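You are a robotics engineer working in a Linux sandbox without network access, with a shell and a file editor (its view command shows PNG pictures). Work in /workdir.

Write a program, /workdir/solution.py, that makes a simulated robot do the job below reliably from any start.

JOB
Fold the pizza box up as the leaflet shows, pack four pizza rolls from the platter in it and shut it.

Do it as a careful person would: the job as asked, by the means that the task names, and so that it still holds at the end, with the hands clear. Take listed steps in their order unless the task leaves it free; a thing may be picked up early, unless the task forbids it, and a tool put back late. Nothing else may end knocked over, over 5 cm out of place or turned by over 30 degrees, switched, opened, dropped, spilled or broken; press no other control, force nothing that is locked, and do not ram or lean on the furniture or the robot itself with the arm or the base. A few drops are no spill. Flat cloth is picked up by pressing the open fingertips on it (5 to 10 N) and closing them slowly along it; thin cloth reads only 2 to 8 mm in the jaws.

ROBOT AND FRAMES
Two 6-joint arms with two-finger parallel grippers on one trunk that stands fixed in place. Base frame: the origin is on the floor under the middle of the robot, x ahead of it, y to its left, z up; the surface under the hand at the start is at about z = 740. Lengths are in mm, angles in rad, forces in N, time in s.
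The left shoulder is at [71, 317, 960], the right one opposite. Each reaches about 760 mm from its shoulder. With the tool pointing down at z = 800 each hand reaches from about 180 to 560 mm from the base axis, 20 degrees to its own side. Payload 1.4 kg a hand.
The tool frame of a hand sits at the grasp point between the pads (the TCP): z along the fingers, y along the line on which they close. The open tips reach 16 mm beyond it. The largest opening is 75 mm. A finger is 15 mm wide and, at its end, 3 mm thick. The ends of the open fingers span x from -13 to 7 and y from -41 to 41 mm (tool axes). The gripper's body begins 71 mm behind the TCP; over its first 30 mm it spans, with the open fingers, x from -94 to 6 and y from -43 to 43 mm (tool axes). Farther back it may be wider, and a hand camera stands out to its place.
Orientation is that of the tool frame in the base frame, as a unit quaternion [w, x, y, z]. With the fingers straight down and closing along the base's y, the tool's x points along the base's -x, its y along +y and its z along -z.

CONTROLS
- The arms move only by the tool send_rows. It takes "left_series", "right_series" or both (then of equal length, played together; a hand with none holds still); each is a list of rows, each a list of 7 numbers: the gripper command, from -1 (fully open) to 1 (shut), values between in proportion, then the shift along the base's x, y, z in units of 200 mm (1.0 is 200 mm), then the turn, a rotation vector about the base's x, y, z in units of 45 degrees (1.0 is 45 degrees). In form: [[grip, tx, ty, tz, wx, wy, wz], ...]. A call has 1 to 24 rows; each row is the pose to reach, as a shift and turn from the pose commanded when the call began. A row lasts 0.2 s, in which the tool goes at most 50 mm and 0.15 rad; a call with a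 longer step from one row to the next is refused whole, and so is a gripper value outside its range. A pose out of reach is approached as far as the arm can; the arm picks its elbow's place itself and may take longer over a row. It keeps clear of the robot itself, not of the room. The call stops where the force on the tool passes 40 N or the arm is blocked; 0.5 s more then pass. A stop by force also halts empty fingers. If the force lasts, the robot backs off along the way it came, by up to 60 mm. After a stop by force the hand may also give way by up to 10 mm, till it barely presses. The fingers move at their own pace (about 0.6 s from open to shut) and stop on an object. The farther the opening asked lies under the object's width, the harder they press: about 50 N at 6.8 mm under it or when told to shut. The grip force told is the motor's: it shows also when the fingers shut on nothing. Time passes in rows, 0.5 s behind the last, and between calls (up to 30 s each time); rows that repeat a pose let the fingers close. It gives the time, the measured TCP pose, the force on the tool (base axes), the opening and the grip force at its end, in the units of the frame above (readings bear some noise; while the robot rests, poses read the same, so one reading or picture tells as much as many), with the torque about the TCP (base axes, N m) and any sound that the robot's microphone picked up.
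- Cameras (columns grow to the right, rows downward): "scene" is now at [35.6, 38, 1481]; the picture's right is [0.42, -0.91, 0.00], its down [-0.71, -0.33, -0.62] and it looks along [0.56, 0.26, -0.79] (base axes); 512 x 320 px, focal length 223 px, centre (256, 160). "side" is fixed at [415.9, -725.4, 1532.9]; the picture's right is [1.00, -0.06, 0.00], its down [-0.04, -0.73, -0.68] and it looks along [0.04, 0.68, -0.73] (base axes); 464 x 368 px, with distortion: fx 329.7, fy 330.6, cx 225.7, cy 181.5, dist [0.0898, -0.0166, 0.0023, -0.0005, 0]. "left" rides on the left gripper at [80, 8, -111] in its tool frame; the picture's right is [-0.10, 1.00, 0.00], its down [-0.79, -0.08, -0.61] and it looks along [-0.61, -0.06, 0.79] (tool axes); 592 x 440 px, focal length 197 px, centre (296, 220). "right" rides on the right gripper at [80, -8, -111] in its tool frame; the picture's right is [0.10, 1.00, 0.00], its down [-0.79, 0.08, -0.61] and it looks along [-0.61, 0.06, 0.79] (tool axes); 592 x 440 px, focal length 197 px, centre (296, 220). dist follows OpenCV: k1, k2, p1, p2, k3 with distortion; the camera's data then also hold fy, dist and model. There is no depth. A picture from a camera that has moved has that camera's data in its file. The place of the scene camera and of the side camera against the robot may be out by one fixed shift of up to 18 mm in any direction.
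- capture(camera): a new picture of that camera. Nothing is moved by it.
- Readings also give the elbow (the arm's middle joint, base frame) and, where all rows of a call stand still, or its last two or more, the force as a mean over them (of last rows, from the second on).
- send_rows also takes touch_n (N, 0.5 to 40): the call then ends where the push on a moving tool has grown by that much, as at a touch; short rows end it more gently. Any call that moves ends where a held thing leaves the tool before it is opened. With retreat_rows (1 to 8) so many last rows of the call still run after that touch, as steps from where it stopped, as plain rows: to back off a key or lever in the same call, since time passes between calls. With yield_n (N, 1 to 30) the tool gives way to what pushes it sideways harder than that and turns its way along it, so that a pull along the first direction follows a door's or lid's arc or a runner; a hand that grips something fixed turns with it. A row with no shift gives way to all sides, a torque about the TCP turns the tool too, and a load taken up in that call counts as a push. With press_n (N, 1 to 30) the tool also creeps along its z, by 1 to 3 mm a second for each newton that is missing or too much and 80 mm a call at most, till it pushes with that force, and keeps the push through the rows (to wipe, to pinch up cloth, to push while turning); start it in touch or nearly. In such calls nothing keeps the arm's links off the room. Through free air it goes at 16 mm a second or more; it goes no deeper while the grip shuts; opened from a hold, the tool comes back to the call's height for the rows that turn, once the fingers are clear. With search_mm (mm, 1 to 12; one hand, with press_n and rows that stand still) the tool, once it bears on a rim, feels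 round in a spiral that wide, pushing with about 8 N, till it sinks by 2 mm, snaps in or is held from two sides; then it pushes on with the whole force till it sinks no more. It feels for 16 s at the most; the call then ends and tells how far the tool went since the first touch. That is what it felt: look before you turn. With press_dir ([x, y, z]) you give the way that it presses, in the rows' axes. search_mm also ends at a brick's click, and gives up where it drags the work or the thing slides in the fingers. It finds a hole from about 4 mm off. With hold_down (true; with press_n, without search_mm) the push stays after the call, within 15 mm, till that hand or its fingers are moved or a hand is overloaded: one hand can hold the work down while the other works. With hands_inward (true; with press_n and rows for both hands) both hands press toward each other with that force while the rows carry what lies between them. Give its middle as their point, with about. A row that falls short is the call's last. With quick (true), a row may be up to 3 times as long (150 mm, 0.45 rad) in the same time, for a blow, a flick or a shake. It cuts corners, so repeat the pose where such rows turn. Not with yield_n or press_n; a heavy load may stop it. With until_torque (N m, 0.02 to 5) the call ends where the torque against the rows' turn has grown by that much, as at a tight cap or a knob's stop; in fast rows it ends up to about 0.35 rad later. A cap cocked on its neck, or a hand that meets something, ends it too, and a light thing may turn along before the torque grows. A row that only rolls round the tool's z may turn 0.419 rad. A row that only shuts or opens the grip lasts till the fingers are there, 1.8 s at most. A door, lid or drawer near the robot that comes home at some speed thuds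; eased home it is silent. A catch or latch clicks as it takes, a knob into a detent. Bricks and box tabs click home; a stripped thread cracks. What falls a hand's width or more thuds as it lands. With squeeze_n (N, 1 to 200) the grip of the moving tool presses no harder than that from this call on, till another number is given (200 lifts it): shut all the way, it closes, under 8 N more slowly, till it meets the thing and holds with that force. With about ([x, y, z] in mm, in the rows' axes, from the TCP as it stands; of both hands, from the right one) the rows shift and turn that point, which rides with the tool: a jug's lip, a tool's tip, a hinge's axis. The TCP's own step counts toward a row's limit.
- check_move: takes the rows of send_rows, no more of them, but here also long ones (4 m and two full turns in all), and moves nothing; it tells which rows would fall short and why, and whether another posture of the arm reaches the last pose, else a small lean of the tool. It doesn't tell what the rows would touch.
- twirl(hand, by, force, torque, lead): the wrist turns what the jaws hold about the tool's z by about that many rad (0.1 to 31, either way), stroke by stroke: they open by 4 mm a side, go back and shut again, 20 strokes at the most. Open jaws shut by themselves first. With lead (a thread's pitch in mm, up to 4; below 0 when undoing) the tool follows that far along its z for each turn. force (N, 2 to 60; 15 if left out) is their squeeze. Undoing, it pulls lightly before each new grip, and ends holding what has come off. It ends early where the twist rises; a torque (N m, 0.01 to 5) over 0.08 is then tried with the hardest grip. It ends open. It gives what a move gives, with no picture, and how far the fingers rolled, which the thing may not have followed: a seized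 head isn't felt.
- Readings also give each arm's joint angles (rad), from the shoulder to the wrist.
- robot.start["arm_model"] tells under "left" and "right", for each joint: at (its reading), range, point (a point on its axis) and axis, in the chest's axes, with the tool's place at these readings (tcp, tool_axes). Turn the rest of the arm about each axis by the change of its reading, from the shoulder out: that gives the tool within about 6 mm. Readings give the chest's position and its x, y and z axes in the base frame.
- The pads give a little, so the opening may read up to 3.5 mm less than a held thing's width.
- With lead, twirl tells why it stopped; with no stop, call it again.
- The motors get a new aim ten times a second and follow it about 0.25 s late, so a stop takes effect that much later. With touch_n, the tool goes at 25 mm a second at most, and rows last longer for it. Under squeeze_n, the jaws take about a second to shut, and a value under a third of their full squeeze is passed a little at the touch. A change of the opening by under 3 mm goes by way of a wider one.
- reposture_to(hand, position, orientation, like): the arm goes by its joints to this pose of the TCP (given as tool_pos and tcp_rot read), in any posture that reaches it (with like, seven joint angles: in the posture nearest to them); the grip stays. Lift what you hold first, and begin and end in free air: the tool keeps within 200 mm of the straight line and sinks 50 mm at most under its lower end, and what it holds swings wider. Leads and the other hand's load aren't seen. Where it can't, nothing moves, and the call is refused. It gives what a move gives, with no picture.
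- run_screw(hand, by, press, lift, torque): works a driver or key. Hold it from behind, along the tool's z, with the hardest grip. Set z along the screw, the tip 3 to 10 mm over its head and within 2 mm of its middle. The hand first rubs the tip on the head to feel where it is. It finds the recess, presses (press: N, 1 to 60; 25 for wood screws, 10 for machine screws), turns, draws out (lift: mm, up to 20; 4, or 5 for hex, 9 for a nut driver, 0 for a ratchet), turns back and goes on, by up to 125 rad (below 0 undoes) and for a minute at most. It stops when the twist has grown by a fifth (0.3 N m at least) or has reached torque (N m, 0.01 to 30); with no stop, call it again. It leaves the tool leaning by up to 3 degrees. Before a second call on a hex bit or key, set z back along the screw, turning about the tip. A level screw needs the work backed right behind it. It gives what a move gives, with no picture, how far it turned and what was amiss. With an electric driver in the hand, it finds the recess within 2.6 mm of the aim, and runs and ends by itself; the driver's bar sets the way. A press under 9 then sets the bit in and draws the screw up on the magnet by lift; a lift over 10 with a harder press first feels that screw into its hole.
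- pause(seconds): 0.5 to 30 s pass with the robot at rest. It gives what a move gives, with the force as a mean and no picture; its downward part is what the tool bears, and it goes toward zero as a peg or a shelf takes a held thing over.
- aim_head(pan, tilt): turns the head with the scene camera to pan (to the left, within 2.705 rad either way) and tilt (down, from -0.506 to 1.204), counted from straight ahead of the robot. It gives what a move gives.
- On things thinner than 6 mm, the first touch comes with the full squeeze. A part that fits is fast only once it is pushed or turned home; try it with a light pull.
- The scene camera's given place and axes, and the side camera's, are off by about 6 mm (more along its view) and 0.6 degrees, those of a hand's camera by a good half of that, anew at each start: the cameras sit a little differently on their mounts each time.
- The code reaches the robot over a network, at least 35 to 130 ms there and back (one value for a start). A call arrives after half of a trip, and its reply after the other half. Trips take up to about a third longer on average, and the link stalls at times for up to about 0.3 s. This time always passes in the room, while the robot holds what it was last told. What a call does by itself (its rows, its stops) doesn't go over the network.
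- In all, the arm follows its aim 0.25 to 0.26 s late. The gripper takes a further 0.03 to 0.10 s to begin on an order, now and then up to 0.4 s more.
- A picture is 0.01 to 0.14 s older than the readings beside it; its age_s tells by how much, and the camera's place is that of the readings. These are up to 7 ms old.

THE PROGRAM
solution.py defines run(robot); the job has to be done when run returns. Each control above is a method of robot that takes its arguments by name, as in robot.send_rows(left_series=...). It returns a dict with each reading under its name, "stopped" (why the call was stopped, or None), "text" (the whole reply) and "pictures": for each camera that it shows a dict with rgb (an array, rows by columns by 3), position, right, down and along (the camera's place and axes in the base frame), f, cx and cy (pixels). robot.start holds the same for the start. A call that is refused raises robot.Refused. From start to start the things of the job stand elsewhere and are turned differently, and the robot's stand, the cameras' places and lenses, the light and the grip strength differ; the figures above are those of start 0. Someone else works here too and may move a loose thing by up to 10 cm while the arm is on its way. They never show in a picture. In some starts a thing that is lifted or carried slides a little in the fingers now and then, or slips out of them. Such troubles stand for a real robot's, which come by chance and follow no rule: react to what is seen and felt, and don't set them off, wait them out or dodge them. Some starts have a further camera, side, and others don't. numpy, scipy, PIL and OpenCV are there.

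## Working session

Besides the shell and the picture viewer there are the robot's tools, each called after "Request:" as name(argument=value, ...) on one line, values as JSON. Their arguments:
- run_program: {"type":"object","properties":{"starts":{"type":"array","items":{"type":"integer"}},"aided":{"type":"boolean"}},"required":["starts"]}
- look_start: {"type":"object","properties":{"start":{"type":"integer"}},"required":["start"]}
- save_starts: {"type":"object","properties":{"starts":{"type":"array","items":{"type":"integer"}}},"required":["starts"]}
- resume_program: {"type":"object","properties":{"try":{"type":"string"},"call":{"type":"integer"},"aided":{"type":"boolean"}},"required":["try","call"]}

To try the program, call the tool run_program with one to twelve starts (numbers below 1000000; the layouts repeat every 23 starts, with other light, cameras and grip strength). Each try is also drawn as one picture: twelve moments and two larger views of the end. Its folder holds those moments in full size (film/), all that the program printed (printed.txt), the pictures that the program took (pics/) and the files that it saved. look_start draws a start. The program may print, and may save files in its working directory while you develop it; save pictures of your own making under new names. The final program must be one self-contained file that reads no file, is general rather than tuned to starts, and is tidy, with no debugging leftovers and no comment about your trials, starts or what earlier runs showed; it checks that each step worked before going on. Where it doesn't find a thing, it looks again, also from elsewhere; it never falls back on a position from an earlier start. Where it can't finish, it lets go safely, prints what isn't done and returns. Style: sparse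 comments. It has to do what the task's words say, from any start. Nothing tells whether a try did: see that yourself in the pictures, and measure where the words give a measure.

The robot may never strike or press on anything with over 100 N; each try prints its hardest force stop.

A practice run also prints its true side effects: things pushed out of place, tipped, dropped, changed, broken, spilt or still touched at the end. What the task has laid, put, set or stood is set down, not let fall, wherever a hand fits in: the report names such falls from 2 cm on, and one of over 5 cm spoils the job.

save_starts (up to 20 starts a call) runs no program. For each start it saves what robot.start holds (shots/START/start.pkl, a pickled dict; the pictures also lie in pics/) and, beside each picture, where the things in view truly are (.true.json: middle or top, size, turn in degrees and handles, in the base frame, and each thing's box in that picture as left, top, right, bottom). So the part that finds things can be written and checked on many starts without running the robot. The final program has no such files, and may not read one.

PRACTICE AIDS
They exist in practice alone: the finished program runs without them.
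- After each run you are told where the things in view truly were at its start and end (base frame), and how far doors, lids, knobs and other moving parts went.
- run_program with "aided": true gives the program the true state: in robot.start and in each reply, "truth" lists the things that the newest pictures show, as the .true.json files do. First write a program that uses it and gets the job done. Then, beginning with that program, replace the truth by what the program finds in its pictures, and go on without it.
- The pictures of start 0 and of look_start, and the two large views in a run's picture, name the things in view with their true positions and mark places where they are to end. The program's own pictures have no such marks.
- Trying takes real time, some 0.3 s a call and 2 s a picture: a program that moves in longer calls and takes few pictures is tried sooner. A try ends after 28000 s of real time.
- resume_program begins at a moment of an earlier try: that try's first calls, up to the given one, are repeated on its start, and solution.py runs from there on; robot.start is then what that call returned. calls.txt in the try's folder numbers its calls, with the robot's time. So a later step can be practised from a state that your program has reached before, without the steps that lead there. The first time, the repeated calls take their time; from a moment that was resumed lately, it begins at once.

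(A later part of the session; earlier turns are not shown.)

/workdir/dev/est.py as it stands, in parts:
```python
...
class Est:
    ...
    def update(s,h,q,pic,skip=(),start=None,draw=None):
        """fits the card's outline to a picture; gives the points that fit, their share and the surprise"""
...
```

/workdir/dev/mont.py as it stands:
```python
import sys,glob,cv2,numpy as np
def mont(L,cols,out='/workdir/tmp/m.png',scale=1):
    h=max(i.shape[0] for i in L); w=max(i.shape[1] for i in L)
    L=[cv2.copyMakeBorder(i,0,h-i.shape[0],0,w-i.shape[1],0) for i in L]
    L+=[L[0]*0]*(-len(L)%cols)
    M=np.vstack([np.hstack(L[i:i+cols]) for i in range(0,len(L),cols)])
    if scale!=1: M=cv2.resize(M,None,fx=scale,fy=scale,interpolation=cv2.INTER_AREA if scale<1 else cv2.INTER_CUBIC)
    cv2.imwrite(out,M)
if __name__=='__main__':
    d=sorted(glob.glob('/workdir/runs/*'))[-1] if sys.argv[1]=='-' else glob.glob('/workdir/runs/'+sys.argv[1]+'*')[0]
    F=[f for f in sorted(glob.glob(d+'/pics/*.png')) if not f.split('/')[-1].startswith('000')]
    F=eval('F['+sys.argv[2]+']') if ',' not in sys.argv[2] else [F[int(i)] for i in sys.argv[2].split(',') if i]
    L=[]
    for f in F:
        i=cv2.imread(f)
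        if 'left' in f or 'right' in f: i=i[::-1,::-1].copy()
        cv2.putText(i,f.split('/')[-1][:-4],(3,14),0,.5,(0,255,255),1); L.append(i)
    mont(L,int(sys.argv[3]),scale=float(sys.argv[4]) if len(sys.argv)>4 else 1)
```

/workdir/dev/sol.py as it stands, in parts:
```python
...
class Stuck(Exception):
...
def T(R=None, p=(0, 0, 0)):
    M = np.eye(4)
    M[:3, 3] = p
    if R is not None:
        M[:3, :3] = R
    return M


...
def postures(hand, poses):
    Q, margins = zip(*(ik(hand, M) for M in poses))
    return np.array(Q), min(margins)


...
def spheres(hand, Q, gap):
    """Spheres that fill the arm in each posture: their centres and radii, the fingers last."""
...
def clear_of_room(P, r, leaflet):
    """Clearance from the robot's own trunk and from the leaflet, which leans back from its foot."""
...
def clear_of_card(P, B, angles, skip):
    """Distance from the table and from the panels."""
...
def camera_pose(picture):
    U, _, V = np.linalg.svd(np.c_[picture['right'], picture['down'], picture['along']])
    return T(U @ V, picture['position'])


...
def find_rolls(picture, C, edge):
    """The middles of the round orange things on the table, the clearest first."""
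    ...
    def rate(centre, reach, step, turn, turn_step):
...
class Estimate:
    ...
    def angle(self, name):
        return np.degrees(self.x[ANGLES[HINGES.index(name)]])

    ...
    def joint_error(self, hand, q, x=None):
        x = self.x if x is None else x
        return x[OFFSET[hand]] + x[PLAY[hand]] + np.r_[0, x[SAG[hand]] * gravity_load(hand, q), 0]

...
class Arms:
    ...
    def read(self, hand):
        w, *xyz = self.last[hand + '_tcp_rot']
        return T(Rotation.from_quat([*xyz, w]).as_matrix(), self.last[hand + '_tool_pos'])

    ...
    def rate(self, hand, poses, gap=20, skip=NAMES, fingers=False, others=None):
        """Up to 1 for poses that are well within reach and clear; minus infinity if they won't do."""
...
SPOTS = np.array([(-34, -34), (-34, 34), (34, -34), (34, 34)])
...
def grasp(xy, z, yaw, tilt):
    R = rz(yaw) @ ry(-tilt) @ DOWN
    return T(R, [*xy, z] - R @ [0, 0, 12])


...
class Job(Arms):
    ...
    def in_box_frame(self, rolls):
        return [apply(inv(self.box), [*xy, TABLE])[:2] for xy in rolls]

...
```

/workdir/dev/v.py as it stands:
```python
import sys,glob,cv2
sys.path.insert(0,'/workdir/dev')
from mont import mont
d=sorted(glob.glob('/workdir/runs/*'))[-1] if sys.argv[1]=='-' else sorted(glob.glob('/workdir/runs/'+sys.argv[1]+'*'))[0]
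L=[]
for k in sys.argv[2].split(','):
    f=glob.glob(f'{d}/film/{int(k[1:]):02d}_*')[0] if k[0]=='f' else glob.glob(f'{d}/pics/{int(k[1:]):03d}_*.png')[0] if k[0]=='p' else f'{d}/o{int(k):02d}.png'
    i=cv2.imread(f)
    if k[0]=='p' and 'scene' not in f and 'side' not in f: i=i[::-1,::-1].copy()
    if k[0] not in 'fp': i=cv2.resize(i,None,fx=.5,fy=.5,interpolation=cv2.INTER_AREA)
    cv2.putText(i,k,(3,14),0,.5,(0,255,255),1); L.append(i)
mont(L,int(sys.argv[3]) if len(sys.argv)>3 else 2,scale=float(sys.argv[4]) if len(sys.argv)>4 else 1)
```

```bash
cd /workdir; cat > tmp/pc.py <<'E'
import sys,glob; sys.path.insert(0,'dev')
from sol import *
import pickle
np.set_printoptions(precision=0,suppress=True,linewidth=200)
def load(run):
    f=open(f'runs/{run}/log.pkl','rb'); L=[]
    while 1:
        try: L.append(pickle.load(f))
        except EOFError: return L
for run in ('075_start65','075_start46','075_start59','075_start64'):
    L=load(run)
    d,_,th=pickle.load(open(f'runs/{run}/ck_pack.pkl','rb'))
    class R: start=d['last']
    j=Job(R); j.__dict__.update(d); j.last=[r for a,k,r in L if a=='send_rows'][-1]
    sc=[r['pictures']['scene'] for a,k,r in L if a=='capture' and k['camera']=='scene'][-1]
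    rolls=find_rolls(sc,T(None,[*j.head_error,0])@camera_pose(sc),j.est.edge)
    places=j.in_box_frame(rolls); print(run,j.est.x[:3],np.array(rolls).tolist(),np.array(places))
    for k,p in enumerate(list(places)+list(SPOTS)):
        j.rolls=rolls[:k]+rolls[k+1:]
        print(p,[round(max(j.rate(LEFT,[grasp(p,z,yaw,tilt) for z in (13,78)],72 if k<len(places) else 58,['base'],True) for yaw in range(-180,180,15)),2) for tilt in (0,12,24,34,42)])
E
OMP_NUM_THREADS=1 python3 tmp/pc.py
```

```text
075_start65 [ 360. -160.    2.] [[418.0, 132.0], [470.0, 208.0], [542.0, 160.0], [390.0, -192.0]] [[ 292.  -60.]
 [ 368. -112.]
 [ 319. -184.]
 [ -32.  -30.]]
[292. -60.] [np.float64(0.4), np.float64(0.35), np.float64(0.3), np.float64(0.28), np.float64(0.26)]
[ 368. -112.] [np.float64(0.35), np.float64(0.31), np.float64(0.26), np.float64(0.23), np.float64(0.21)]
[ 319. -184.] [np.float64(0.35), np.float64(0.3), np.float64(0.25), np.float64(0.22), np.float64(0.2)]
[-32. -30.] [-inf, -inf, -inf, np.float64(0.38), np.float64(0.36)]
[-34 -34] [-inf, -inf, -inf, np.float64(-1.21), np.float64(-1.21)]
[-34  34] [-inf, -inf, -inf, -inf, -inf]
[ 34 -34] [np.float64(-0.05), -inf, np.float64(0.4), np.float64(0.37), np.float64(0.34)]
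[34 34] [np.float64(0.32), np.float64(-1.16), np.float64(-1.09), np.float64(-1.08), np.float64(-1.13)]
075_start46 [ 356. -157.    2.] [[482.0, 428.0], [442.0, 340.0], [564.0, 394.0], [516.0, 308.0]] [[ 587. -114.]
 [ 499.  -76.]
 [ 555. -197.]
 [ 468. -151.]]
[ 587. -114.] [np.float64(-0.02), -inf, -inf, -inf, np.float64(-1.03)]
[499. -76.] [-inf, -inf, np.float64(0.07), np.float64(0.04), np.float64(0.01)]
[ 555. -197.] [-inf, -inf, -inf, -inf, -inf]
[ 468. -151.] [-inf, -inf, -inf, np.float64(-1.24), np.float64(-0.03)]
[-34 -34] [-inf, -inf, -inf, np.float64(0.21), -inf]
[-34  34] [-inf, -inf, np.float64(0.27), np.float64(0.24), np.float64(0.21)]
[ 34 -34] [-inf, -inf, np.float64(0.23), np.float64(0.02), np.float64(-1.09)]
[34 34] [np.float64(0.36), np.float64(0.31), np.float64(0.26), np.float64(0.22), np.float64(0.2)]
075_start59 [ 378. -142.    2.] [[618.0, 236.0], [674.0, 170.0], [402.0, -168.0], [338.0, -174.0]] [[ 378. -240.]
 [ 312. -296.]
 [ -26.  -24.]
 [ -32.   40.]]
[ 378. -240.] [-inf, -inf, -inf, -inf, -inf]
[ 312. -296.] [-inf, -inf, -inf, -inf, -inf]
[-26. -24.] [-inf, -inf, -inf, np.float64(0.22), np.float64(0.02)]
[-32.  40.] [-inf, -inf, np.float64(0.3), np.float64(0.24), np.float64(-1.23)]
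[-34 -34] [-inf, -inf, -inf, np.float64(0.21), np.float64(0.15)]
[-34  34] [-inf, -inf, np.float64(-0.01), np.float64(-0.03), np.float64(-0.03)]
[ 34 -34] [-inf, -inf, np.float64(0.22), np.float64(0.18), np.float64(0.16)]
[34 34] [np.float64(-1.1), np.float64(0.33), np.float64(0.29), np.float64(0.26), np.float64(0.22)]
075_start64 [ 389. -137.    2.] [[406.0, -164.0], [620.0, 288.0], [494.0, 268.0], [560.0, 346.0]] [[ -27.  -16.]
 [ 422. -237.]
 [ 404. -111.]
 [ 481. -178.]]
[-27. -16.] [-inf, -inf, -inf, np.float64(0.0), np.float64(-1.14)]
[ 422. -237.] [-inf, -inf, -inf, -inf, -inf]
[ 404. -111.] [np.float64(-1.05), np.float64(-1.09), np.float64(-1.14), np.float64(-1.17), np.float64(-1.19)]
[ 481. -178.] [np.float64(-1.16), -inf, np.float64(-1.21), -inf, -inf]
[-34 -34] [-inf, -inf, -inf, -inf, np.float64(-0.02)]
[-34  34] [-inf, -inf, -inf, -inf, np.float64(-1.21)]
[ 34 -34] [-inf, -inf, -inf, np.float64(-0.02), np.float64(-1.16)]
[34 34] [-inf, -inf, np.float64(0.06), np.float64(0.03), np.float64(0.01)]
```

```bash
cd /workdir; grep -n "def find_rolls" -A48 src/b_vision.py; grep -n "def spheres" -B2 -A40 src/a_geometry.py
```

```text
63:def find_rolls(picture, C, edge):
64-    """The middles of the round orange things on the table, the clearest first."""
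65-    xs, ys = np.arange(edge - 40, 800, 2.), np.arange(-500, 620, 2.)
66-    mask = np.float32(from_above(picture, C, orange(picture['rgb']), xs, ys, TABLE + 14))
67-    y, x = np.mgrid[-17:18, -17:18] * 2.
68-    disc, ring = np.hypot(x, y) <= 25, abs(np.hypot(x, y) - 32) <= 2
69-    match = cv2.filter2D(mask, -1, disc / disc.sum() - .5 * ring / ring.sum())
70-    match, found = cv2.GaussianBlur(match, (0, 0), 2), []
71-    while match.max() > .45 and len(found) < 8:
72-        row, column = np.unravel_index(match.argmax(), match.shape)
73-        found.append(np.array([xs[column], ys[row]]))
74-        cv2.circle(match, (int(column), int(row)), 20, 0, -1)
75-    return found
76-
77-
78-def card_and_ring(angles):
79-    """Points on the card, and points on the table around it."""
80-    F, on, footprint = frames(angles), [], np.zeros((340, 640), np.uint8)
81-    grid = np.stack(np.meshgrid(np.arange(-396, 240, 16), np.arange(-168, 169, 16), [0]), -1)
82-    grid = grid.reshape(-1, 3)
83-    for name, (normals, offsets) in zip(NAMES, HULLS):
84-        on.append(apply(F[name], grid[(grid[:, :2] @ normals.T - offsets).max(1) < -3]))
85-        outline = apply(F[name], [(*corner, 0) for corner in PANELS[name][3]])
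86-        cv2.fillPoly(footprint, [np.int32(outline[:, :2] + [400, 170])], 1)
87-    away = cv2.distanceTransform(1 - footprint, cv2.DIST_L2, 3)[grid[:, 1] + 170, grid[:, 0] + 400]
88-    return np.vstack(on), grid[(away > 4) & (away < 36)]
89-
90-
91-def locate(picture, hidden, C, angles, around, reach, turn):
92-    """The likeliest places of the box by colour: rows of a score up to 1, x, y and yaw."""
93-    on, ring = card_and_ring(angles)
94-    P, layer = np.vstack([on, ring]), np.repeat([0, 1], [len(on), len(ring)])
95-    table, card = (mask & (hidden == 0) for mask in table_and_card(picture['rgb']))
96-    value = np.float32([card - 3. * table, 1.5 * table - .7 * card]) / (len(on) + 1.5 * len(ring))
97-    value, Ci, size = np.pad(value, ((0, 0), (1, 1), (1, 1))), inv(C), hidden.shape[::-1]
98-
99-    def rate(centre, reach, step, turn, turn_step):
100-        d = np.arange(-reach, reach + .1, step)
101-        xy = np.stack(np.meshgrid(d, d), -1).reshape(-1, 2) + centre[:2]
102-        origins, out = np.float32(apply(Ci, np.c_[xy, np.full(len(xy), TABLE)])), []
103-        for yaw in centre[2] + rad(np.arange(-turn, turn + .1, turn_step)):
104-            turned = np.float32(P @ (Ci[:3, :3] @ rotv([0, 0, yaw])).T)
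105-            u = np.clip(project(picture, origins[:, None] + turned) + 1.5, 0, np.add(size, 1))
106-            u = u.astype(int)
107-            out.append(np.c_[value[layer, u[..., 1], u[..., 0]].sum(1), xy, np.full(len(xy), yaw)])
108-        return np.vstack(out)
109-
110-    rated, best = rate(np.array(around), reach, 14, turn, 5), []
111-    for _ in range(4):
214-
215-
216:def spheres(hand, Q, gap):
217-    """Spheres that fill the arm in each posture: their centres and radii, the fingers last."""
218-    F, centres, radii = links(hand, Q), [], []
219-    for i, part in ARM_BEADS + [(6, finger_beads(gap))]:
220-        part = np.array(part, float)
221-        centres.append(np.einsum('nij,kj->nki', F[i][:, :3, :3], part[:, :3])
222-                       + F[i][:, None, :3, 3])
223-        radii.append(part[:, 3])
224-    return np.concatenate(centres, 1), np.concatenate(radii)
225-
226-
227-def clear_of_room(P, r, leaflet):
228-    """Clearance from the robot's own trunk and from the leaflet, which leans back from its foot."""
229-    P, r = P[:, 5:], r[5:]
230-    gaps = [norm(np.maximum(np.maximum(low - P, P - high), 0), axis=-1) for low, high in
231-            np.array([[[-300, -430, 0], [180, 430, 880]], [[-100, -90, 880], [90, 90, 1600]]])]
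232-    for x, y in leaflet:
233-        gaps.append(np.hypot(np.maximum(.97 * (x - P[..., 0] + .25 * (P[..., 2] - TABLE)), 0),
234-                             np.maximum(abs(P[..., 1] - y) - 20, 0)))
235-    return (np.min(gaps, 0) - r).min(1)
236-
237-
238-def clear_of_arm(P, r, P2, r2):
239-    keep = r > 10
240-    keep[-FINGER_BEADS::FINGER_BEADS // 2] = True
241-    distance = norm(P[:, keep, None] - P2[:, None, keep], axis=-1)
242-    return (distance - r[keep, None] - r2[keep]).min((1, 2))
243-
244-
245-# ---- The blank
246-
247-def mirrored(half):
248-    return half + [(x, -y) for x, y in half[::-1]]
249-
250-
251-def blank():
252-    """For each panel: its parent, a point on its crease, the way from there into it, its outline."""
253-    panels = {
254-        'base': (None, (0, 0), (1, 0), mirrored([(96.6, 91.6), (-96.6, 91.6)])),
255-        'FW': ('base', (96.6, 0), (1, 0), mirrored([(144.7, 92.5), (96.6, 92.5)])),
256-        'WT': ('FW', (144.7, 0), (1, 0), mirrored([(151.3, 88.5), (144.7, 88.5)])),
```

```bash
cd /workdir; sed -n 95,215p src/a_geometry.py; grep -n "def clear_of_card" -A22 src/a_geometry.py; grep -n "def leaflet_foot" -A28 src/b_vision.py
```

```text
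def drawn_back(M, distance):
    return M @ T(None, [0, 0, -distance])


def polar(r, deg):
    return r * np.array([np.cos(rad(deg)), np.sin(rad(deg))])


# ---- The arms

SIGN = {LEFT: -1, RIGHT: 1}
LIMITS = np.array([[-2.583, 3.019], [-1.535, 2.059], [.035, 3.054],
                   [-1.535, 1.535], [.035, 3.106], [-2.059, 2.059]])
STIFFNESS = np.array([80, 80, 80, 10, 10, 10])
UPPER_ARM, FOREARM, CRANK = 264., np.hypot(245, 60), np.arctan2(60, 245)
PARKED = {hand: T(DOWN, [215, -610 * SIGN[hand], 950]) for hand in HANDS}


def other(hand):
    return RIGHT if hand == LEFT else LEFT


def links(hand, Q):
    """For each posture in Q, the frames of the six links and of the tool."""
    s, Q = SIGN[hand], np.atleast_2d(Q).T
    A, out = np.eye(4), []
    for offset, axis, angle in (([60, -300 * s, 960], 2, s * Q[0]), ([20, 0, 0], 1, Q[1]),
                                ([0, 0, 264], 1, Q[2] - np.pi / 2),
                                ([245, 0, 60], 1, Q[3] - np.pi / 2),
                                ([0, 0, -74], 0, -s * (Q[4] - np.pi / 2)),
                                ([0, 0, 0], 2, -s * Q[5])):
        M = np.tile(T(None, offset), (len(angle), 1, 1))
        i, j = (axis + 1) % 3, (axis + 2) % 3
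        M[:, i, i] = M[:, j, j] = np.cos(angle)
        M[:, j, i], M[:, i, j] = np.sin(angle), -np.sin(angle)
        A = A @ M
        out.append(A)
    return out + [A @ T(DOWN, [-44, 0, -166.3])]


def fk(hand, q):
    return links(hand, q)[6][0]


def joint_axes(hand, q):
    """The tool's pose, and a point on and the direction of each joint's axis."""
    s, F = SIGN[hand], np.array(links(hand, q))[:, 0]
    local = [[0, 0, s], [0, 1, 0], [0, 1, 0], [0, 1, 0], [-s, 0, 0], [0, 0, -s]]
    return F[6], F[:6, :3, 3], np.einsum('nij,nj->ni', F[:6, :3, :3], local)


def ik(hand, M):
    """The joint angles for a pose and their least margin to a limit, below 0 out of reach."""
    s = SIGN[hand]
    wrist = apply(M, [-44, 0, -166.3]) - [60, -300 * s, 960]
    swing = np.arctan2(wrist[1], wrist[0])
    B = rotv([0, 0, -swing]) @ M[:3, :3] @ DOWN
    lean = np.arcsin(np.clip(-B[1, 2], -1, 1))
    pitch, roll = np.arctan2(B[0, 2], B[2, 2]), np.arctan2(B[1, 0], B[1, 1])
    r, z = np.hypot(*wrist[:2]) - 20 + 74 * np.sin(pitch), wrist[2] + 74 * np.cos(pitch)
    span = np.hypot(r, z)
    bend = np.arccos(np.clip((span**2 - UPPER_ARM**2 - FOREARM**2)
                             / (2 * UPPER_ARM * FOREARM), -1, 1))
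    shoulder = np.arctan2(r, z) - np.arctan2(FOREARM * np.sin(bend),
                                             UPPER_ARM + FOREARM * np.cos(bend))
    elbow = bend + CRANK
    q = np.array([s * swing, shoulder, elbow, pitch - shoulder - elbow + np.pi,
                  np.pi / 2 - s * lean, -s * roll])
    return q, min((q - LIMITS[:, 0]).min(), (LIMITS[:, 1] - q).min(),
                  (UPPER_ARM + FOREARM - 8 - span) / 100)


def postures(hand, poses):
    Q, margins = zip(*(ik(hand, M) for M in poses))
    return np.array(Q), min(margins)


def within_reach(hand, M):
    """A pose near M that keeps off the joint limits and off the stretched elbow."""
    q = ik(hand, M)[0]
    low = LIMITS[:, 0] + [.02, .02, .5, .02, .02, .02]
    q += max(low[2] - q[2], 0) * np.array([0, -.5, 1, -.5, 0, 0])
    return fk(hand, np.clip(q, low, LIMITS[:, 1] - .02))


def gravity_load(hand, q):
    """The weight's torque on the four middle joints, less its usual value."""
    _, points, axes = joint_axes(hand, q)
    F, torque = links(hand, q), np.zeros(6)
    for i, centre, kg in ((1, [0, 0, 132], 1.3), (2, [122, 0, 55], 1.), (3, [0, 0, -50], .45),
                          (4, [0, 0, -10], .4), (5, [-10, 0, -75], .75)):
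        moment = np.cross(apply(F[i][0], centre) - points[:i + 1], [0, 0, -9.81e-3 * kg])
        torque[:i + 1] += (moment * axes[:i + 1]).sum(1)
    return torque[1:5] - [10.5, 5, 0, 0]


def beads(a, b, radius, count):
    return [[*c, radius] for c in np.linspace(a, b, count)]


def finger_beads(gap):
    out = []
    for side, (x0, x1, z, r, count) in product((-1, 1), (
            (-4, 4, 13.5, 2.5, 2), (-16, 3, 0, 3.5, 3),
            (-31, 0, -20, 6.5, 3), (-48, -5, -40, 12, 3))):
        y = side * (gap / 2 + .8 * r)
        out += beads([x0, y, z], [x1, y, z], r, count)
    return out


ARM_BEADS = [(1, beads([0, 0, 60], [0, 0, 264], 45, 5)),
             (2, beads([0, 0, 0], [50, 0, 60], 45, 2) + beads([90, 0, 60], [245, 0, 60], 40, 5)),
             (3, beads([0, 0, 0], [60, 0, -25], 42, 2) + beads([70, 0, -74], [0, 0, -74], 38, 3)),
             (6, beads([-44, 0, -166], [-44, 0, -110], 34, 3)
              + beads([20, 0, -128], [85, 0, -118], 21, 4)
              + [b for y in (-32, 0, 32) for b in beads([-78, y, -76], [-10, y, -76], 18, 3)])]
FINGER_BEADS = len(finger_beads(0))


342:def clear_of_card(P, B, angles, skip):
343-    """Distance from the table and from the panels."""
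344-    F, distance = frames(angles), P[..., 2] - B[2, 3]
345-    for name, (normals, offsets) in zip(NAMES, HULLS):
346-        if name not in skip:
347-            X = apply(inv(B @ F[name]), P)
348-            outside = np.maximum((X[..., :2] @ normals.T - offsets).max(-1), 0)
349-            distance = np.minimum(distance, np.hypot(outside, X[..., 2]) - 1.5)
350-    return distance
351-
352-
353-def finger(frame, x, y, z, phi, gap, flip, pitch=0, which=0):
354-    """The tool's pose with a fingertip at x, y, z of a crease's frame.
355-
356-    The hand stands at phi degrees over that frame's y and closes across the crease. The tip is
357-    that of the outer finger (which = 1) or of the inner one (-1), or the point between them (0).
358-    A pitch over 0 leans the hand along the crease, away from its camera's side.
359-    """
360-    R = rx(phi - 90) @ rz(180 * flip) @ ry(pitch) @ DOWN
361-    corner = np.clip(.5 - 60 * R[2, 0], -7, 6) if pitch else .5
362-    return frame @ T(R, [x, y, z] - R @ [corner, which * (-1)**flip * gap / 2, 16])
363-
364-
52:def leaflet_foot(picture, C, edge, box):
53-    """Points along the near edge of what stands white behind the blank."""
54-    xs, ys = np.arange(edge + 250, 1000, 4.), np.arange(-700, 500, 4.)
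55-    X, Y, _ = apply(inv(box), np.stack(np.meshgrid(xs, ys, [TABLE]), -1)[:, :, 0]).transpose(2, 0, 1)
56-    white = from_above(picture, C, table_and_card(picture['rgb'])[1], xs, ys, TABLE)
57-    white[(X > -385) & (X < 215) & (abs(Y) < 155)] = 0
58-    white = cv2.morphologyEx(white, cv2.MORPH_OPEN, np.ones((13, 13)))
59-    bands = white.reshape(-1, 10, len(xs)).any(1)
60-    return [(xs[band.argmax()], y) for band, y in zip(bands, ys[5::10]) if band.any()]
61-
62-
63-def find_rolls(picture, C, edge):
64-    """The middles of the round orange things on the table, the clearest first."""
65-    xs, ys = np.arange(edge - 40, 800, 2.), np.arange(-500, 620, 2.)
66-    mask = np.float32(from_above(picture, C, orange(picture['rgb']), xs, ys, TABLE + 14))
67-    y, x = np.mgrid[-17:18, -17:18] * 2.
68-    disc, ring = np.hypot(x, y) <= 25, abs(np.hypot(x, y) - 32) <= 2
69-    match = cv2.filter2D(mask, -1, disc / disc.sum() - .5 * ring / ring.sum())
70-    match, found = cv2.GaussianBlur(match, (0, 0), 2), []
71-    while match.max() > .45 and len(found) < 8:
72-        row, column = np.unravel_index(match.argmax(), match.shape)
73-        found.append(np.array([xs[column], ys[row]]))
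74-        cv2.circle(match, (int(column), int(row)), 20, 0, -1)
75-    return found
76-
77-
78-def card_and_ring(angles):
79-    """Points on the card, and points on the table around it."""
80-    F, on, footprint = frames(angles), [], np.zeros((340, 640), np.uint8)
```

```bash
cd /workdir; python3 dev/v.py 075_start59 f11 1 1; ls runs/075_start59/film; cat runs/075_start59/printed.txt | tail -20 | cut -c1-600
```

```text
00_0s.png
01_32s.png
02_86s.png
03_133s.png
04_186s.png
05_276s.png
06_430s.png
07_596s.png
08_740s.png
09_819s.png
10_852s.png
11_867s.png
```

View /workdir/tmp/m.png

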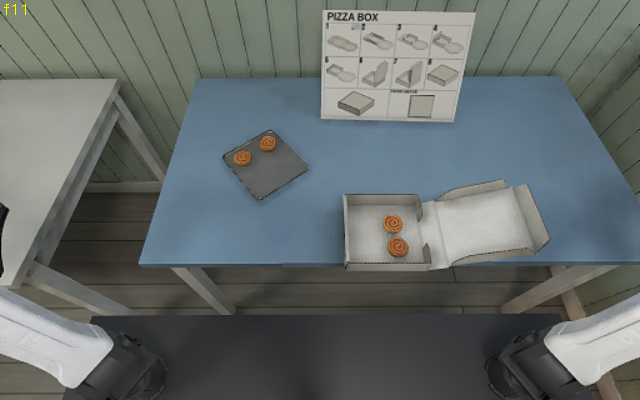

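```bash
cd /workdir; cat > tmp/pc2.py <<'E'
exec(open('tmp/pc.py').read().split("for run in")[0])
def parts(j,poses,gap):
    if any(ik(LEFT,j.box@M)[1]<-.2 for M in poses): return None
    Q,margin=postures(LEFT,[j.aim(LEFT,M) for M in poses])
    P,r=spheres(LEFT,Q+j.est.joint_error(LEFT,Q[-1]),gap)
    card=(clear_of_card(P,j.box,j.angles,['base'])-r)
    rolls=min([(np.hypot(np.maximum(norm(P[...,:2]-xy,axis=-1)-26,0),np.maximum(P[...,2]-TABLE-24,0))-r).min() for xy in j.rolls]+[99])
    return margin*100,card[:,:-FINGER_BEADS].min(),card[:,-FINGER_BEADS:].min(),rolls,clear_of_room(P,r,j.est.leaflet).min()
for run in ('075_start65','075_start46','075_start59','075_start64'):
    L=load(run)
    d,_,th=pickle.load(open(f'runs/{run}/ck_pack.pkl','rb'))
    class R: start=d['last']
    j=Job(R); j.__dict__.update(d); j.last=[r for a,k,r in L if a=='send_rows'][-1]
    sc=[r['pictures']['scene'] for a,k,r in L if a=='capture' and k['camera']=='scene'][-1]
    rolls=find_rolls(sc,T(None,[*j.head_error,0])@camera_pose(sc),j.est.edge)
    places=j.in_box_frame(rolls); print(run,j.est.x[:3],np.array(rolls).tolist(),np.array(j.est.leaflet).tolist(),{n:round(j.est.angle(n)) for n in HINGES})
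    for k,p in enumerate(list(places)+list(SPOTS)):
        j.rolls=rolls[:k]+rolls[k+1:]
        if k<len(places) and abs(p).max()<90: continue
        out=[]
        for tilt in (0,12,24,34,42):
            c=[(yaw,parts(j,[grasp(p,z,yaw,tilt) for z in (13,78)],72 if k<len(places) else 58)) for yaw in range(-180,180,15)]
            c=[(y,a) for y,a in c if a is not None]
            if c: y,a=max(c,key=lambda t:min(t[1])); out.append(f'{tilt}:{y} {np.array(a)}')
        print(p,*out)
E
OMP_NUM_THREADS=1 python3 tmp/pc2.py
```

```text
075_start65 [ 360. -160.    2.] [[418.0, 132.0], [470.0, 208.0], [542.0, 160.0], [390.0, -192.0]] [[870.0, -440.0], [754.0, -400.0], [742.0, -360.0], [730.0, -320.0], [718.0, -280.0], [706.0, -240.0], [694.0, -200.0], [682.0, -160.0], [670.0, -120.0], [654.0, -80.0], [650.0, -40.0], [650.0, 0.0], [682.0, 40.0]] {'FW': 90, 'WT': 80, 'IW': 100, 'BW': 31, 'LID': 0, 'FL': 59, 'nS': 89, 'nFE': 90, 'nBE': 86, 'nW': 93, 'fS': 89, 'fFE': 90, 'fBE': 86, 'fW': 90}
[292. -60.] 0:-45 [ 68.  80.   7.  56. 128.] 12:-45 [ 76.  81.   6.  69. 110.] 24:135 [  6.  73.   5.  49. 143.] 34:-45 [66. 51.  5. 87. 87.] 42:150 [ 12.  28.   4.  12. 157.]
[ 368. -112.] 0:-45 [ 61.  79.   6.  32. 180.] 12:-45 [ 77.  80.   5.  29. 162.] 24:-45 [ 92.  74.   4.  23. 148.] 34:-45 [ 94.  50.   4.  18. 138.] 42:-45 [ 79.  30.   4.  14. 130.]
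[ 319. -184.] 0:150 [ 35.  80.   6.   6. 114.] 12:-15 [ 36.  80.   5.   5. 125.] 24:-15 [ 30.  74.   4.   9. 106.] 34:-30 [ 51.  50.   4.   5. 116.] 42:-45 [ 79.  30.   3.   4. 141.]
[-34 -34] 24:-150 [-7. 27.  7. -4. 68.] 34:-120 [22. 13.  6. -2. 39.] 42:-120 [52.  6.  6. -2. 28.]
[-34  34] 24:-180 [17. 23. -3. 31. 37.] 34:-180 [57.  1. -3. 30. 32.] 42:135 [ 0.  4. -1. 25. 75.]
[ 34 -34] 0:-30 [ 3. 29.  0. 10. 92.] 12:-150 [-5. 44.  7. 26. 80.] 24:165 [24. 35.  7. 12. 75.] 34:150 [26. 22.  6.  9. 89.] 42:-90 [60. 21.  6.  6. 13.]
[34 34] 0:-75 [ 9. 31.  6. 35. 14.] 12:-60 [19. 32. -2. 44.  1.] 24:105 [ 3. 32. -1. 48. 56.] 34:120 [15. -1.  1. 39. 69.] 42:135 [49.  9. -1. 40. 72.]
075_start46 [ 356. -157.    2.] [[482.0, 428.0], [442.0, 340.0], [564.0, 394.0], [516.0, 308.0]] [[964.0, -320.0], [764.0, -280.0], [696.0, -240.0], [692.0, -200.0], [680.0, -160.0], [672.0, -120.0], [664.0, -80.0], [648.0, -40.0], [644.0, 0.0], [636.0, 40.0], [624.0, 80.0], [624.0, 120.0], [624.0, 160.0], [676.0, 200.0], [816.0, 240.0], [956.0, 280.0], [488.0, 360.0], [488.0, 400.0]] {'FW': 90, 'WT': 80, 'IW': 100, 'BW': 24, 'LID': 0, 'FL': 55, 'nS': 89, 'nFE': 90, 'nBE': 87, 'nW': 96, 'fS': 89, 'fFE': 90, 'fBE': 86, 'fW': 84}
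[ 587. -114.] 0:0 [38. 76.  2. 11.  0.] 12:-60 [ 63.  77.   2.   6. -18.] 24:-180 [ 13.  69.   1.   6. -18.] 34:-150 [55. 46.  0. 26. -7.] 42:-120 [96. 26. -0. 35.  4.]
[499. -76.] 0:150 [-2. 77.  3. -2. -3.] 12:45 [-22.  77.   2.  20. -30.] 24:-75 [103.  71.   1.   9.   5.] 34:-60 [86. 48.  1.  4. 18.] 42:-60 [73. 27.  1.  6. 30.]
[ 555. -197.] 0:15 [ -8.  76.   2.  24. -25.] 12:-180 [ -9.  76.   1.  33. -42.] 24:-165 [ -8.  69.   0.  33. -36.] 34:-165 [ -8.  45.  -0.  27. -30.] 42:-165 [-10.  24.  -1.  19. -18.]
[ 468. -151.] 0:-135 [11. 76.  2. 27. -9.] 12:-150 [ 44.  77.   2.  30. -10.] 24:-90 [101.  71.   1.  22. -18.] 34:0 [31. 47.  0. 28. -3.] 42:-30 [85. 27.  0. 21.  2.]
[-34 -34] 24:-150 [-8. 21. -1. 99. 67.] 34:-120 [14.  6.  4. 99. 63.] 42:-135 [55. -5.  3. 99. 55.]
[-34  34] 0:90 [-8. 29.  6. 99. 46.] 24:-180 [ 7. 21.  5. 99. 60.] 34:-120 [46. 27.  4. 99. 15.] 42:-120 [75. 17.  4. 99.  9.]
[ 34 -34] 0:105 [-8. 35.  6. 99. 85.] 12:-135 [-8. 33. -5. 99. 77.] 24:-90 [ 8. 24.  4. 99. 76.] 34:-150 [73. 18.  1. 99. 75.] 42:-165 [94. 11. -1. 99. 83.]
[34 34] 0:105 [23. 29.  6. 99. 42.] 12:-60 [10. 37.  5. 99. 43.] 24:-60 [12. 36.  5. 99. 25.] 34:-60 [11. 27.  4. 99. 13.] 42:-60 [ 8. 17.  4. 99.  7.]
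075_start59 [ 378. -142.    2.] [[618.0, 236.0], [674.0, 170.0], [402.0, -168.0], [338.0, -174.0]] [[918.0, -480.0], [814.0, -440.0], [778.0, -400.0], [778.0, -360.0], [778.0, -320.0], [778.0, -280.0], [778.0, -240.0], [782.0, -200.0], [786.0, -160.0], [786.0, -120.0], [786.0, -80.0], [790.0, -40.0], [790.0, 0.0], [590.0, 160.0], [590.0, 200.0]] {'FW': 90, 'WT': 80, 'IW': 100, 'BW': 23, 'LID': 0, 'FL': 54, 'nS': 89, 'nFE': 90, 'nBE': 87, 'nW': 95, 'fS': 89, 'fFE': 90, 'fBE': 86, 'fW': 90}
[ 378. -240.] 0:30 [ -8.  74.   0.  51. -21.] 24:-150 [ -8.  69.  -0.  40. -18.] 34:-165 [ -8.  44.  -1.  34. -18.] 42:-165 [-7. 24. -1. 37. -8.]
[ 312. -296.] 34:-105 [ -8.  46.  -1.  27. -38.] 42:-60 [ -8.  26.  -1.  20. -33.]
[-34 -34] 24:-150 [-8. 23.  4. -1. 69.] 34:-135 [21. 14.  4.  4. 71.] 42:-135 [54.  3.  3.  4. 60.]
[-34  34] 0:90 [-8. 32.  4. -0. 52.] 24:-120 [ 7. 33.  5.  0. 36.] 34:-120 [45. 23.  5.  0. 25.] 42:-135 [89. 15.  2.  0. 30.]
[ 34 -34] 0:-15 [ -8.  27.  -2.  30. 111.] 12:-135 [-8. 36.  4. -3. 79.] 24:-165 [23. 32.  4.  8. 93.] 34:-165 [63. 21.  3. 12. 88.] 42:-165 [93. 11.  3. 15. 88.]
[34 34] 0:135 [ 0. 31.  0.  4. 58.] 12:-60 [ 9. 40.  6.  6. 54.] 24:135 [16. 26.  5. 11. 81.] 34:135 [19. 14.  4. 13. 94.] 42:150 [59. 12.  4. 15. 91.]
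075_start64 [ 389. -137.    2.] [[406.0, -164.0], [620.0, 288.0], [494.0, 268.0], [560.0, 346.0]] [[798.0, -240.0], [774.0, -200.0], [774.0, -160.0], [774.0, -120.0], [766.0, -80.0], [766.0, -40.0], [762.0, 0.0], [762.0, 40.0], [758.0, 80.0], [758.0, 120.0], [758.0, 160.0], [758.0, 200.0], [846.0, 240.0]] {'FW': 90, 'WT': 80, 'IW': 100, 'BW': 30, 'LID': 0, 'FL': 54, 'nS': 89, 'nFE': 90, 'nBE': 88, 'nW': 93, 'fS': 89, 'fFE': 90, 'fBE': 86, 'fW': 89}
[ 422. -237.] 0:135 [-16.  71.  -3.  18. 101.] 24:-90 [-8. 67. -3. 43. 85.] 34:-60 [17. 43. -3. 29. 84.] 42:-60 [45. 23. -4. 26. 88.]
[ 404. -111.] 0:-60 [ 15.  73.  -0.  19. 140.] 12:-60 [ 53.  74.  -1.  28. 170.] 24:-60 [ 84.  68.  -2.  37. 193.] 34:-60 [110.  45.  -2.  44. 180.] 42:-60 [105.  24.  -2.  47. 170.]
[ 481. -178.] 0:30 [  4.  73.  -2.  36. 139.] 12:-90 [ -5.  73.  -2.  -4. 141.] 24:-105 [ 45.  67.  -3.   4. 166.] 34:-90 [ 92.  43.  -3.  -2. 174.] 42:-75 [123.  23.  -3.  -4. 171.]
[-34 -34] 24:-135 [-8. 23. -0. -4. 70.] 34:-120 [-3. 13. -1. 10. 88.] 42:-120 [28.  1.  0.  7. 72.]
[-34  34] 0:90 [-10.  25.   2.  13.  59.] 24:-165 [-3. 19.  2. -4. 80.] 34:-150 [43. -3.  1. -4. 59.] 42:-90 [ 9. 17.  1. -2. 32.]
[ 34 -34] 0:120 [-10.  29.   1.   8.  72.] 12:-135 [-8. 27. -1. 10. 82.] 24:-105 [  1.  28.  -0.   7. 102.] 34:-105 [38.  2.  0.  3. 80.] 42:-135 [89.  5. -2.  7. 82.]
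[34 34] 0:105 [ 7. 27.  3. -4. 68.] 12:-150 [ 1. 42.  2. 20. 88.] 24:165 [28. 32.  1.  4. 86.] 34:-105 [74. 23.  1.  2. 43.] 42:150 [ 37.   9.   1.   3. 108.]
```

```bash
cd /workdir; for r in 074_start51 074_start54 074_start47; do echo == $r; grep -E "carry|set_down" runs/$r/trace.txt | grep -v "^  look" | sed -E 's/box\[.*//; s/<pack//' | awk '{$3=substr($3,1,14); print}' | cut -c1-110 | grep -vE "g7[0-9]" | head -44; done
```

```text
== 074_start51
423 capture {'camera': 'left'} carry:1732
427 t661.3 carry:1739 l1 [310.6 -74.5 11.3] g44.6/5 F[-2. -2. -1.]
428 t662.7 carry:1740 l4 [310.3 -74.5 11.3] g41.2/6 F[-1. -0. 0.]
429 t663.9 carry:1741 l3 [312.9 -72.4 38.3] g41.2/6 F[-2. -2. -2.]
430 t665.9 carry:1745 l7 [156.3 -36.4 41.8] g41.2/6 F[5. 5. 2.]
431 capture {'camera': 'left'} carry:1746
432 t668.4 carry:1755 l8 [-33.8 -34. 69.7] g41.2/6 F[9. 5. 0.]
433 t669.2 exact:877<set_ l1 [-34.3 -35.3 33.1] g41.2/6 F[-2. -1. 1.]
434 t670.4 set_down:1724< l3 [-34.6 -35. 9.5] g41.2/6 F[2. 1. 1.]
435 t671.8 set_down:1725< l3 [-34.6 -35. 9.6] g60.2/0 F[ 1. -1. 0.]
436 t672.8 set_down:1726< l2 [-33.9 -35.3 78.9] g60.2/0 F[ 7. 5. -1.]
442 capture {'camera': 'left'} carry:1732
445 t690.7 carry:1739 l1 [ 280.9 -149.1 9.4] g46.0/2 F[-0. -0. 0.]
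446 t692.1 carry:1740 l4 [ 280.9 -149.2 9.4] g42.9/5 F[ 0. -1. -0.]
447 t693.3 carry:1741 l3 [ 282.4 -146.4 37.3] g42.9/5 F[ 2. 3. -2.]
448 t695.6 carry:1745 l8 [154.4 33.2 40.7] g42.9/5 F[-4. -3. -3.]
449 capture {'camera': 'left'} carry:1746
450 t698.1 carry:1755 l8 [-32.6 33.7 69. ] g42.9/5 F[ 8. 3. -1.]
451 t698.9 exact:877<set_ l1 [-34.9 33.2 33.1] g42.9/5 F[7. 2. 1.]
452 t700.1 set_down:1724< l3 [-35.2 32.6 9.6] g42.9/5 F[ 1. -1. 0.]
453 t701.5 set_down:1725< l3 [-34.9 32. 9.5] g59.9/0 F[1. 0. 0.]
454 t702.5 set_down:1726< l2 [-33.6 32.6 79.2] g59.9/0 F[ 4. 1. -2.]
460 capture {'camera': 'left'} carry:1732
464 t721.0 carry:1739 l1 [ 363.4 -174.3 9.1] g45.6/4 F[-1. -1. 1.]
465 t722.9 carry:1740 l4 [ 363.2 -174.4 9. ] g37.1/11 F[ 1. 0. -0.]
466 t724.8 carry:1741 l3 [ 363.2 -172.2 36.6] g34.1/8 F[ 1. 4. -1.]
467 t727.2 carry:1745 l9 [154. -35.1 41.5] g33.9/7 F[-1. -1. -2.]
468 capture {'camera': 'left'} carry:1746
469 t729.6 carry:1755 l6 [ 33.9 -32.8 70. ] g33.9/8 F[ 7. 5. -0.]
470 t730.4 exact:877<set_ l1 [ 33.8 -34. 33. ] g33.9/8 F[-2. -3. 1.]
471 t731.6 set_down:1724< l3 [ 33.1 -34.1 9. ] g33.9/8 F[-0. 1. 1.]
472 t733.0 set_down:1725< l3 [ 33. -34. 9.1] g59.9/0 F[-0. 0. 0.]
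473 t734.0 set_down:1726< l2 [ 34.5 -32.8 77.3] g59.9/0 F[-7. -5. -1.]
479 capture {'camera': 'left'} carry:1732
484 capture {'camera': 'left'} carry:1732
487 t761.6 carry:1739 l1 [331. -89.7 10.1] g46.1/11 F[-1. -4. -0.]
488 t763.5 carry:1740 l4 [330.8 -89.6 9.9] g40.6/7 F[-1. 0. 0.]
489 t764.8 carry:1741 l3 [331.6 -88.2 39.1] g40.6/7 F[-1. -2. -2.]
490 t767.0 carry:1745 l8 [155.6 34.3 39.7] g40.6/7 F[ 3. 2. -0.]
491 capture {'camera': 'left'} carry:1746
492 t769.4 carry:1755 l6 [35.3 31.7 71.2] g40.6/6 F[ 9. 4. -1.]
493 t770.2 exact:877<set_ l1 [34.6 31.9 32.5] g40.6/6 F[8. 4. 1.]
494 t771.4 set_down:1724< l3 [34.3 32.2 9.4] g40.6/7 F[ 1. -0. 0.]
495 t772.8 set_down:1725< l3 [34.5 31.6 8.9] g59.5/0 F[0. 1. 0.]
== 074_start54
357 capture {'camera': 'left'} carry:1732
362 t562.2 carry:1739 l1 [304.8 -86.7 10.4] g43.0/13 F[3. 5. 2.]
363 t563.6 carry:1740 l4 [304.6 -86.3 10.6] g41.6/6 F[1. 2. 0.]
364 t564.8 carry:1741 l3 [306.8 -82.5 37.5] g41.6/6 F[-0. -1. -2.]
365 t568.1 carry:1745 l13 [159.1 -32.8 37.6] g41.6/6 F[ 4. 5. -0.]
366 capture {'camera': 'left'} carry:1746
367 t571.1 carry:1755 l8 [-32.3 -32.7 68.3] g41.6/6 F[-7. -7. 0.]
368 t571.9 exact:877<set_ l1 [-31.7 -32.5 28.9] g41.6/5 F[-2. -3. 1.]
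369 t572.7 exact:877<set_ l1 [-34.7 -34.9 32.6] g41.6/6 F[ 5. 3. -1.]
370 t573.9 set_down:1724< l3 [-34.9 -34.2 10.1] g41.6/6 F[10. 7. 1.]
371 t575.3 set_down:1725< l3 [-35.6 -34.9 11. ] g59.6/0 F[2. 2. 0.]
372 t576.2 set_down:1726< l2 [-33.8 -34.1 77.4] g59.6/0 F[ 4. 4. -1.]
379 capture {'camera': 'left'} carry:1732
384 t596.5 carry:1739 l1 [353.5 -5.7 10.1] g45.8/4 F[-0. -0. 1.]
385 t597.9 carry:1740 l4 [354. -5.9 10. ] g41.6/6 F[0. 1. 0.]
386 t599.0 carry:1741 l3 [355.5 -3. 38.4] g41.6/6 F[-2. 1. -5.]
387 t601.1 carry:1745 l7 [160.6 34.6 38.2] g41.6/6 F[3. 1. 1.]
388 capture {'camera': 'left'} carry:1746
389 t603.7 carry:1755 l8 [-28.2 34.2 66.8] g41.6/6 F[12. 5. 0.]
390 t604.5 exact:877<set_ l1 [-28.9 34.6 28. ] g41.6/6 F[-5. -2. 1.]
391 t605.2 exact:877<set_ l1 [-34.3 31.8 33.7] g41.6/6 F[ 8. 3. -0.]
392 t606.4 set_down:1724< l3 [-33.6 31.6 9.1] g41.6/7 F[1. 1. 1.]
393 t607.8 set_down:1725< l3 [-34.1 32. 9.5] g59.8/0 F[0. 1. 0.]
394 t608.8 set_down:1726< l2 [-33.5 30.9 77.7] g59.8/0 F[-6. -3. -1.]
401 capture {'camera': 'left'} carry:1732
405 t628.6 carry:1739 l1 [ 384.4 -128.7 8. ] g45.8/3 F[-0. -2. 2.]
406 t630.5 carry:1740 l4 [ 383.6 -128.4 8.2] g38.9/7 F[ 1. -1. 0.]
407 t631.7 carry:1741 l3 [ 384.8 -126.3 34.7] g38.9/6 F[-0. -0. -4.]
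408 t634.1 carry:1745 l9 [159.3 -33.3 37.5] g38.9/7 F[ 3. 3. -0.]
409 capture {'camera': 'left'} carry:1746
410 t636.3 carry:1755 l6 [ 38.5 -33.5 67. ] g38.9/7 F[5. 4. 0.]
411 t637.0 exact:877<set_ l1 [ 37.6 -34. 28.2] g38.9/7 F[-2. -3. 1.]
412 t637.8 exact:877<set_ l1 [ 34.9 -35. 32.4] g38.9/6 F[ 2. 1. -0.]
413 t638.6 exact:877<set_ l1 [ 33.5 -34.2 32. ] g38.9/7 F[9. 6. 1.]
414 t639.8 set_down:1724< l3 [ 32.6 -34.5 9.2] g38.9/6 F[-0. 1. 0.]
415 t641.2 set_down:1725< l3 [ 33. -34.9 9.3] g59.8/0 F[-1. 1. 0.]
416 t642.2 set_down:1726< l2 [ 32.5 -34. 77.9] g59.8/0 F[-5. -5. -2.]
422 capture {'camera': 'left'} carry:1732
428 t662.6 carry:1739 l1 [429.3 -49.3 10.8] g47.8/2 F[-0. 1. 1.]
429 t664.0 carry:1740 l4 [429.5 -49.5 10.9] g41.2/6 F[-1. -0. 0.]
430 t665.2 carry:1741 l3 [429.1 -47.7 39.7] g41.2/5 F[ 2. 4. -1.]
431 t667.8 carry:1745 l10 [160.3 35.6 36.7] g41.2/6 F[5. 4. 1.]
432 capture {'camera': 'left'} carry:1746
433 t669.9 carry:1755 l6 [39.2 33.9 67.5] g41.2/6 F[10. 6. -0.]
== 074_start47
431 capture {'camera': 'left'} carry:1732
434 t717.5 carry:1739 l1 [334.5 54.7 9.8] g46.4/8 F[1. 1. 2.]
435 t719.5 carry:1740 l4 [335.2 53.7 9.9] g43.7/4 F[0. 1. 0.]
436 t720.8 carry:1741 l3 [337. 58.4 39.5] g43.7/4 F[ 0. -1. -4.]
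437 t723.7 carry:1745 l11 [153.6 -36.6 41.5] g43.7/4 F[-0. -0. -1.]
438 capture {'camera': 'left'} carry:1746
439 t726.4 carry:1755 l8 [-31.6 -37.3 70.9] g43.7/4 F[12. 9. -2.]
440 t727.3 exact:877<set_ l1 [-33.2 -34.9 34. ] g43.7/4 F[-0. -0. 1.]
441 t728.3 exact:877<set_ l1 [-34.1 -36.2 33.5] g43.7/4 F[ 9. 6. -0.]
442 t729.6 set_down:1724< l3 [-35.5 -35.6 9.4] g43.7/4 F[ 0. -0. 0.]
443 t731.1 set_down:1725< l3 [-35.5 -36. 9.2] g59.7/0 F[4. 2. 0.]
444 t732.4 set_down:1726< l2 [-35.9 -35.6 77.6] g59.7/0 F[-11. -8. -0.]
451 capture {'camera': 'left'} carry:1732
454 t752.2 carry:1739 l1 [340.3 -28.5 9.6] g44.8/6 F[3. 5. 3.]
455 t753.7 carry:1740 l4 [341.2 -28.8 9.6] g40.3/7 F[0. 0. 1.]
456 t754.9 carry:1741 l3 [342. -25.1 39.6] g40.3/6 F[ 1. -0. -3.]
457 t757.2 carry:1745 l7 [156.1 33.2 40.3] g40.3/7 F[-2. -3. -2.]
458 capture {'camera': 'left'} carry:1746
459 t759.9 carry:1755 l8 [-33.6 34.6 72.7] g40.3/6 F[11. 5. 0.]
460 t760.7 exact:877<set_ l1 [-33.4 35.1 34.2] g40.3/7 F[5. 3. 1.]
461 t761.6 exact:877<set_ l1 [-35.1 32.3 32.2] g40.3/7 F[ 4. 2. -0.]
462 t762.9 set_down:1724< l3 [-36.3 30.9 8.7] g40.3/6 F[ 0. -1. 1.]
463 t764.3 set_down:1725< l3 [-36.5 30.6 8.4] g60.4/0 F[-2. 0. 0.]
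464 t765.4 set_down:1726< l2 [-35.2 30.6 76. ] g60.4/0 F[-3. -2. -3.]
470 capture {'camera': 'left'} carry:1732
474 t784.9 carry:1739 l1 [417.7 70.9 8.1] g44.5/14 F[1. 4. 1.]
475 t786.3 carry:1740 l4 [417.6 70.9 8.1] g42.2/6 F[1. 1. 1.]
476 t787.6 carry:1741 l3 [418.8 74.2 37.6] g42.2/5 F[-1. -0. -2.]
477 t790.3 carry:1745 l10 [153.2 -34.7 41.7] g42.2/6 F[6. 7. 2.]
478 capture {'camera': 'left'} carry:1746
479 t793.1 carry:1755 l6 [ 32.7 -34.8 72.3] g42.2/5 F[ 7. 5. -1.]
480 t794.0 exact:877<set_ l1 [ 33.8 -36. 31.3] g42.2/5 F[-1. -1. 2.]
481 t795.2 set_down:1724< l3 [ 32.1 -34.1 9.1] g42.2/6 F[5. 4. 3.]
482 t796.8 set_down:1725< l3 [ 33.1 -34.8 7.8] g60.0/0 F[1. 0. 0.]
483 t797.9 set_down:1726< l2 [ 36. -33.7 78.2] g60.0/0 F[ 1. 2. -1.]
489 capture {'camera': 'left'} carry:1732
492 t815.5 carry:1739 l1 [435.6 -11.6 9.1] g45.6/6 F[-0. 6. 2.]
493 t817.5 carry:1740 l4 [435. -11.8 9.2] g40.7/6 F[-0. 0. 1.]
494 t818.8 carry:1741 l3 [435. -11.1 37.9] g40.7/6 F[-1. 0. -2.]
495 t821.5 carry:1745 l10 [155.8 35.3 43.3] g40.7/5 F[6. 5. 1.]
496 capture {'camera': 'left'} carry:1746
497 t824.4 carry:1755 l7 [35.6 32.9 68.8] g40.7/5 F[10. 7. -2.]
498 t825.2 exact:877<set_ l1 [34.9 33.6 32.1] g40.7/6 F[-1. -1. 1.]
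499 t826.5 set_down:1724< l3 [35. 32.8 10.4] g40.7/6 F[6. 4. 1.]
```

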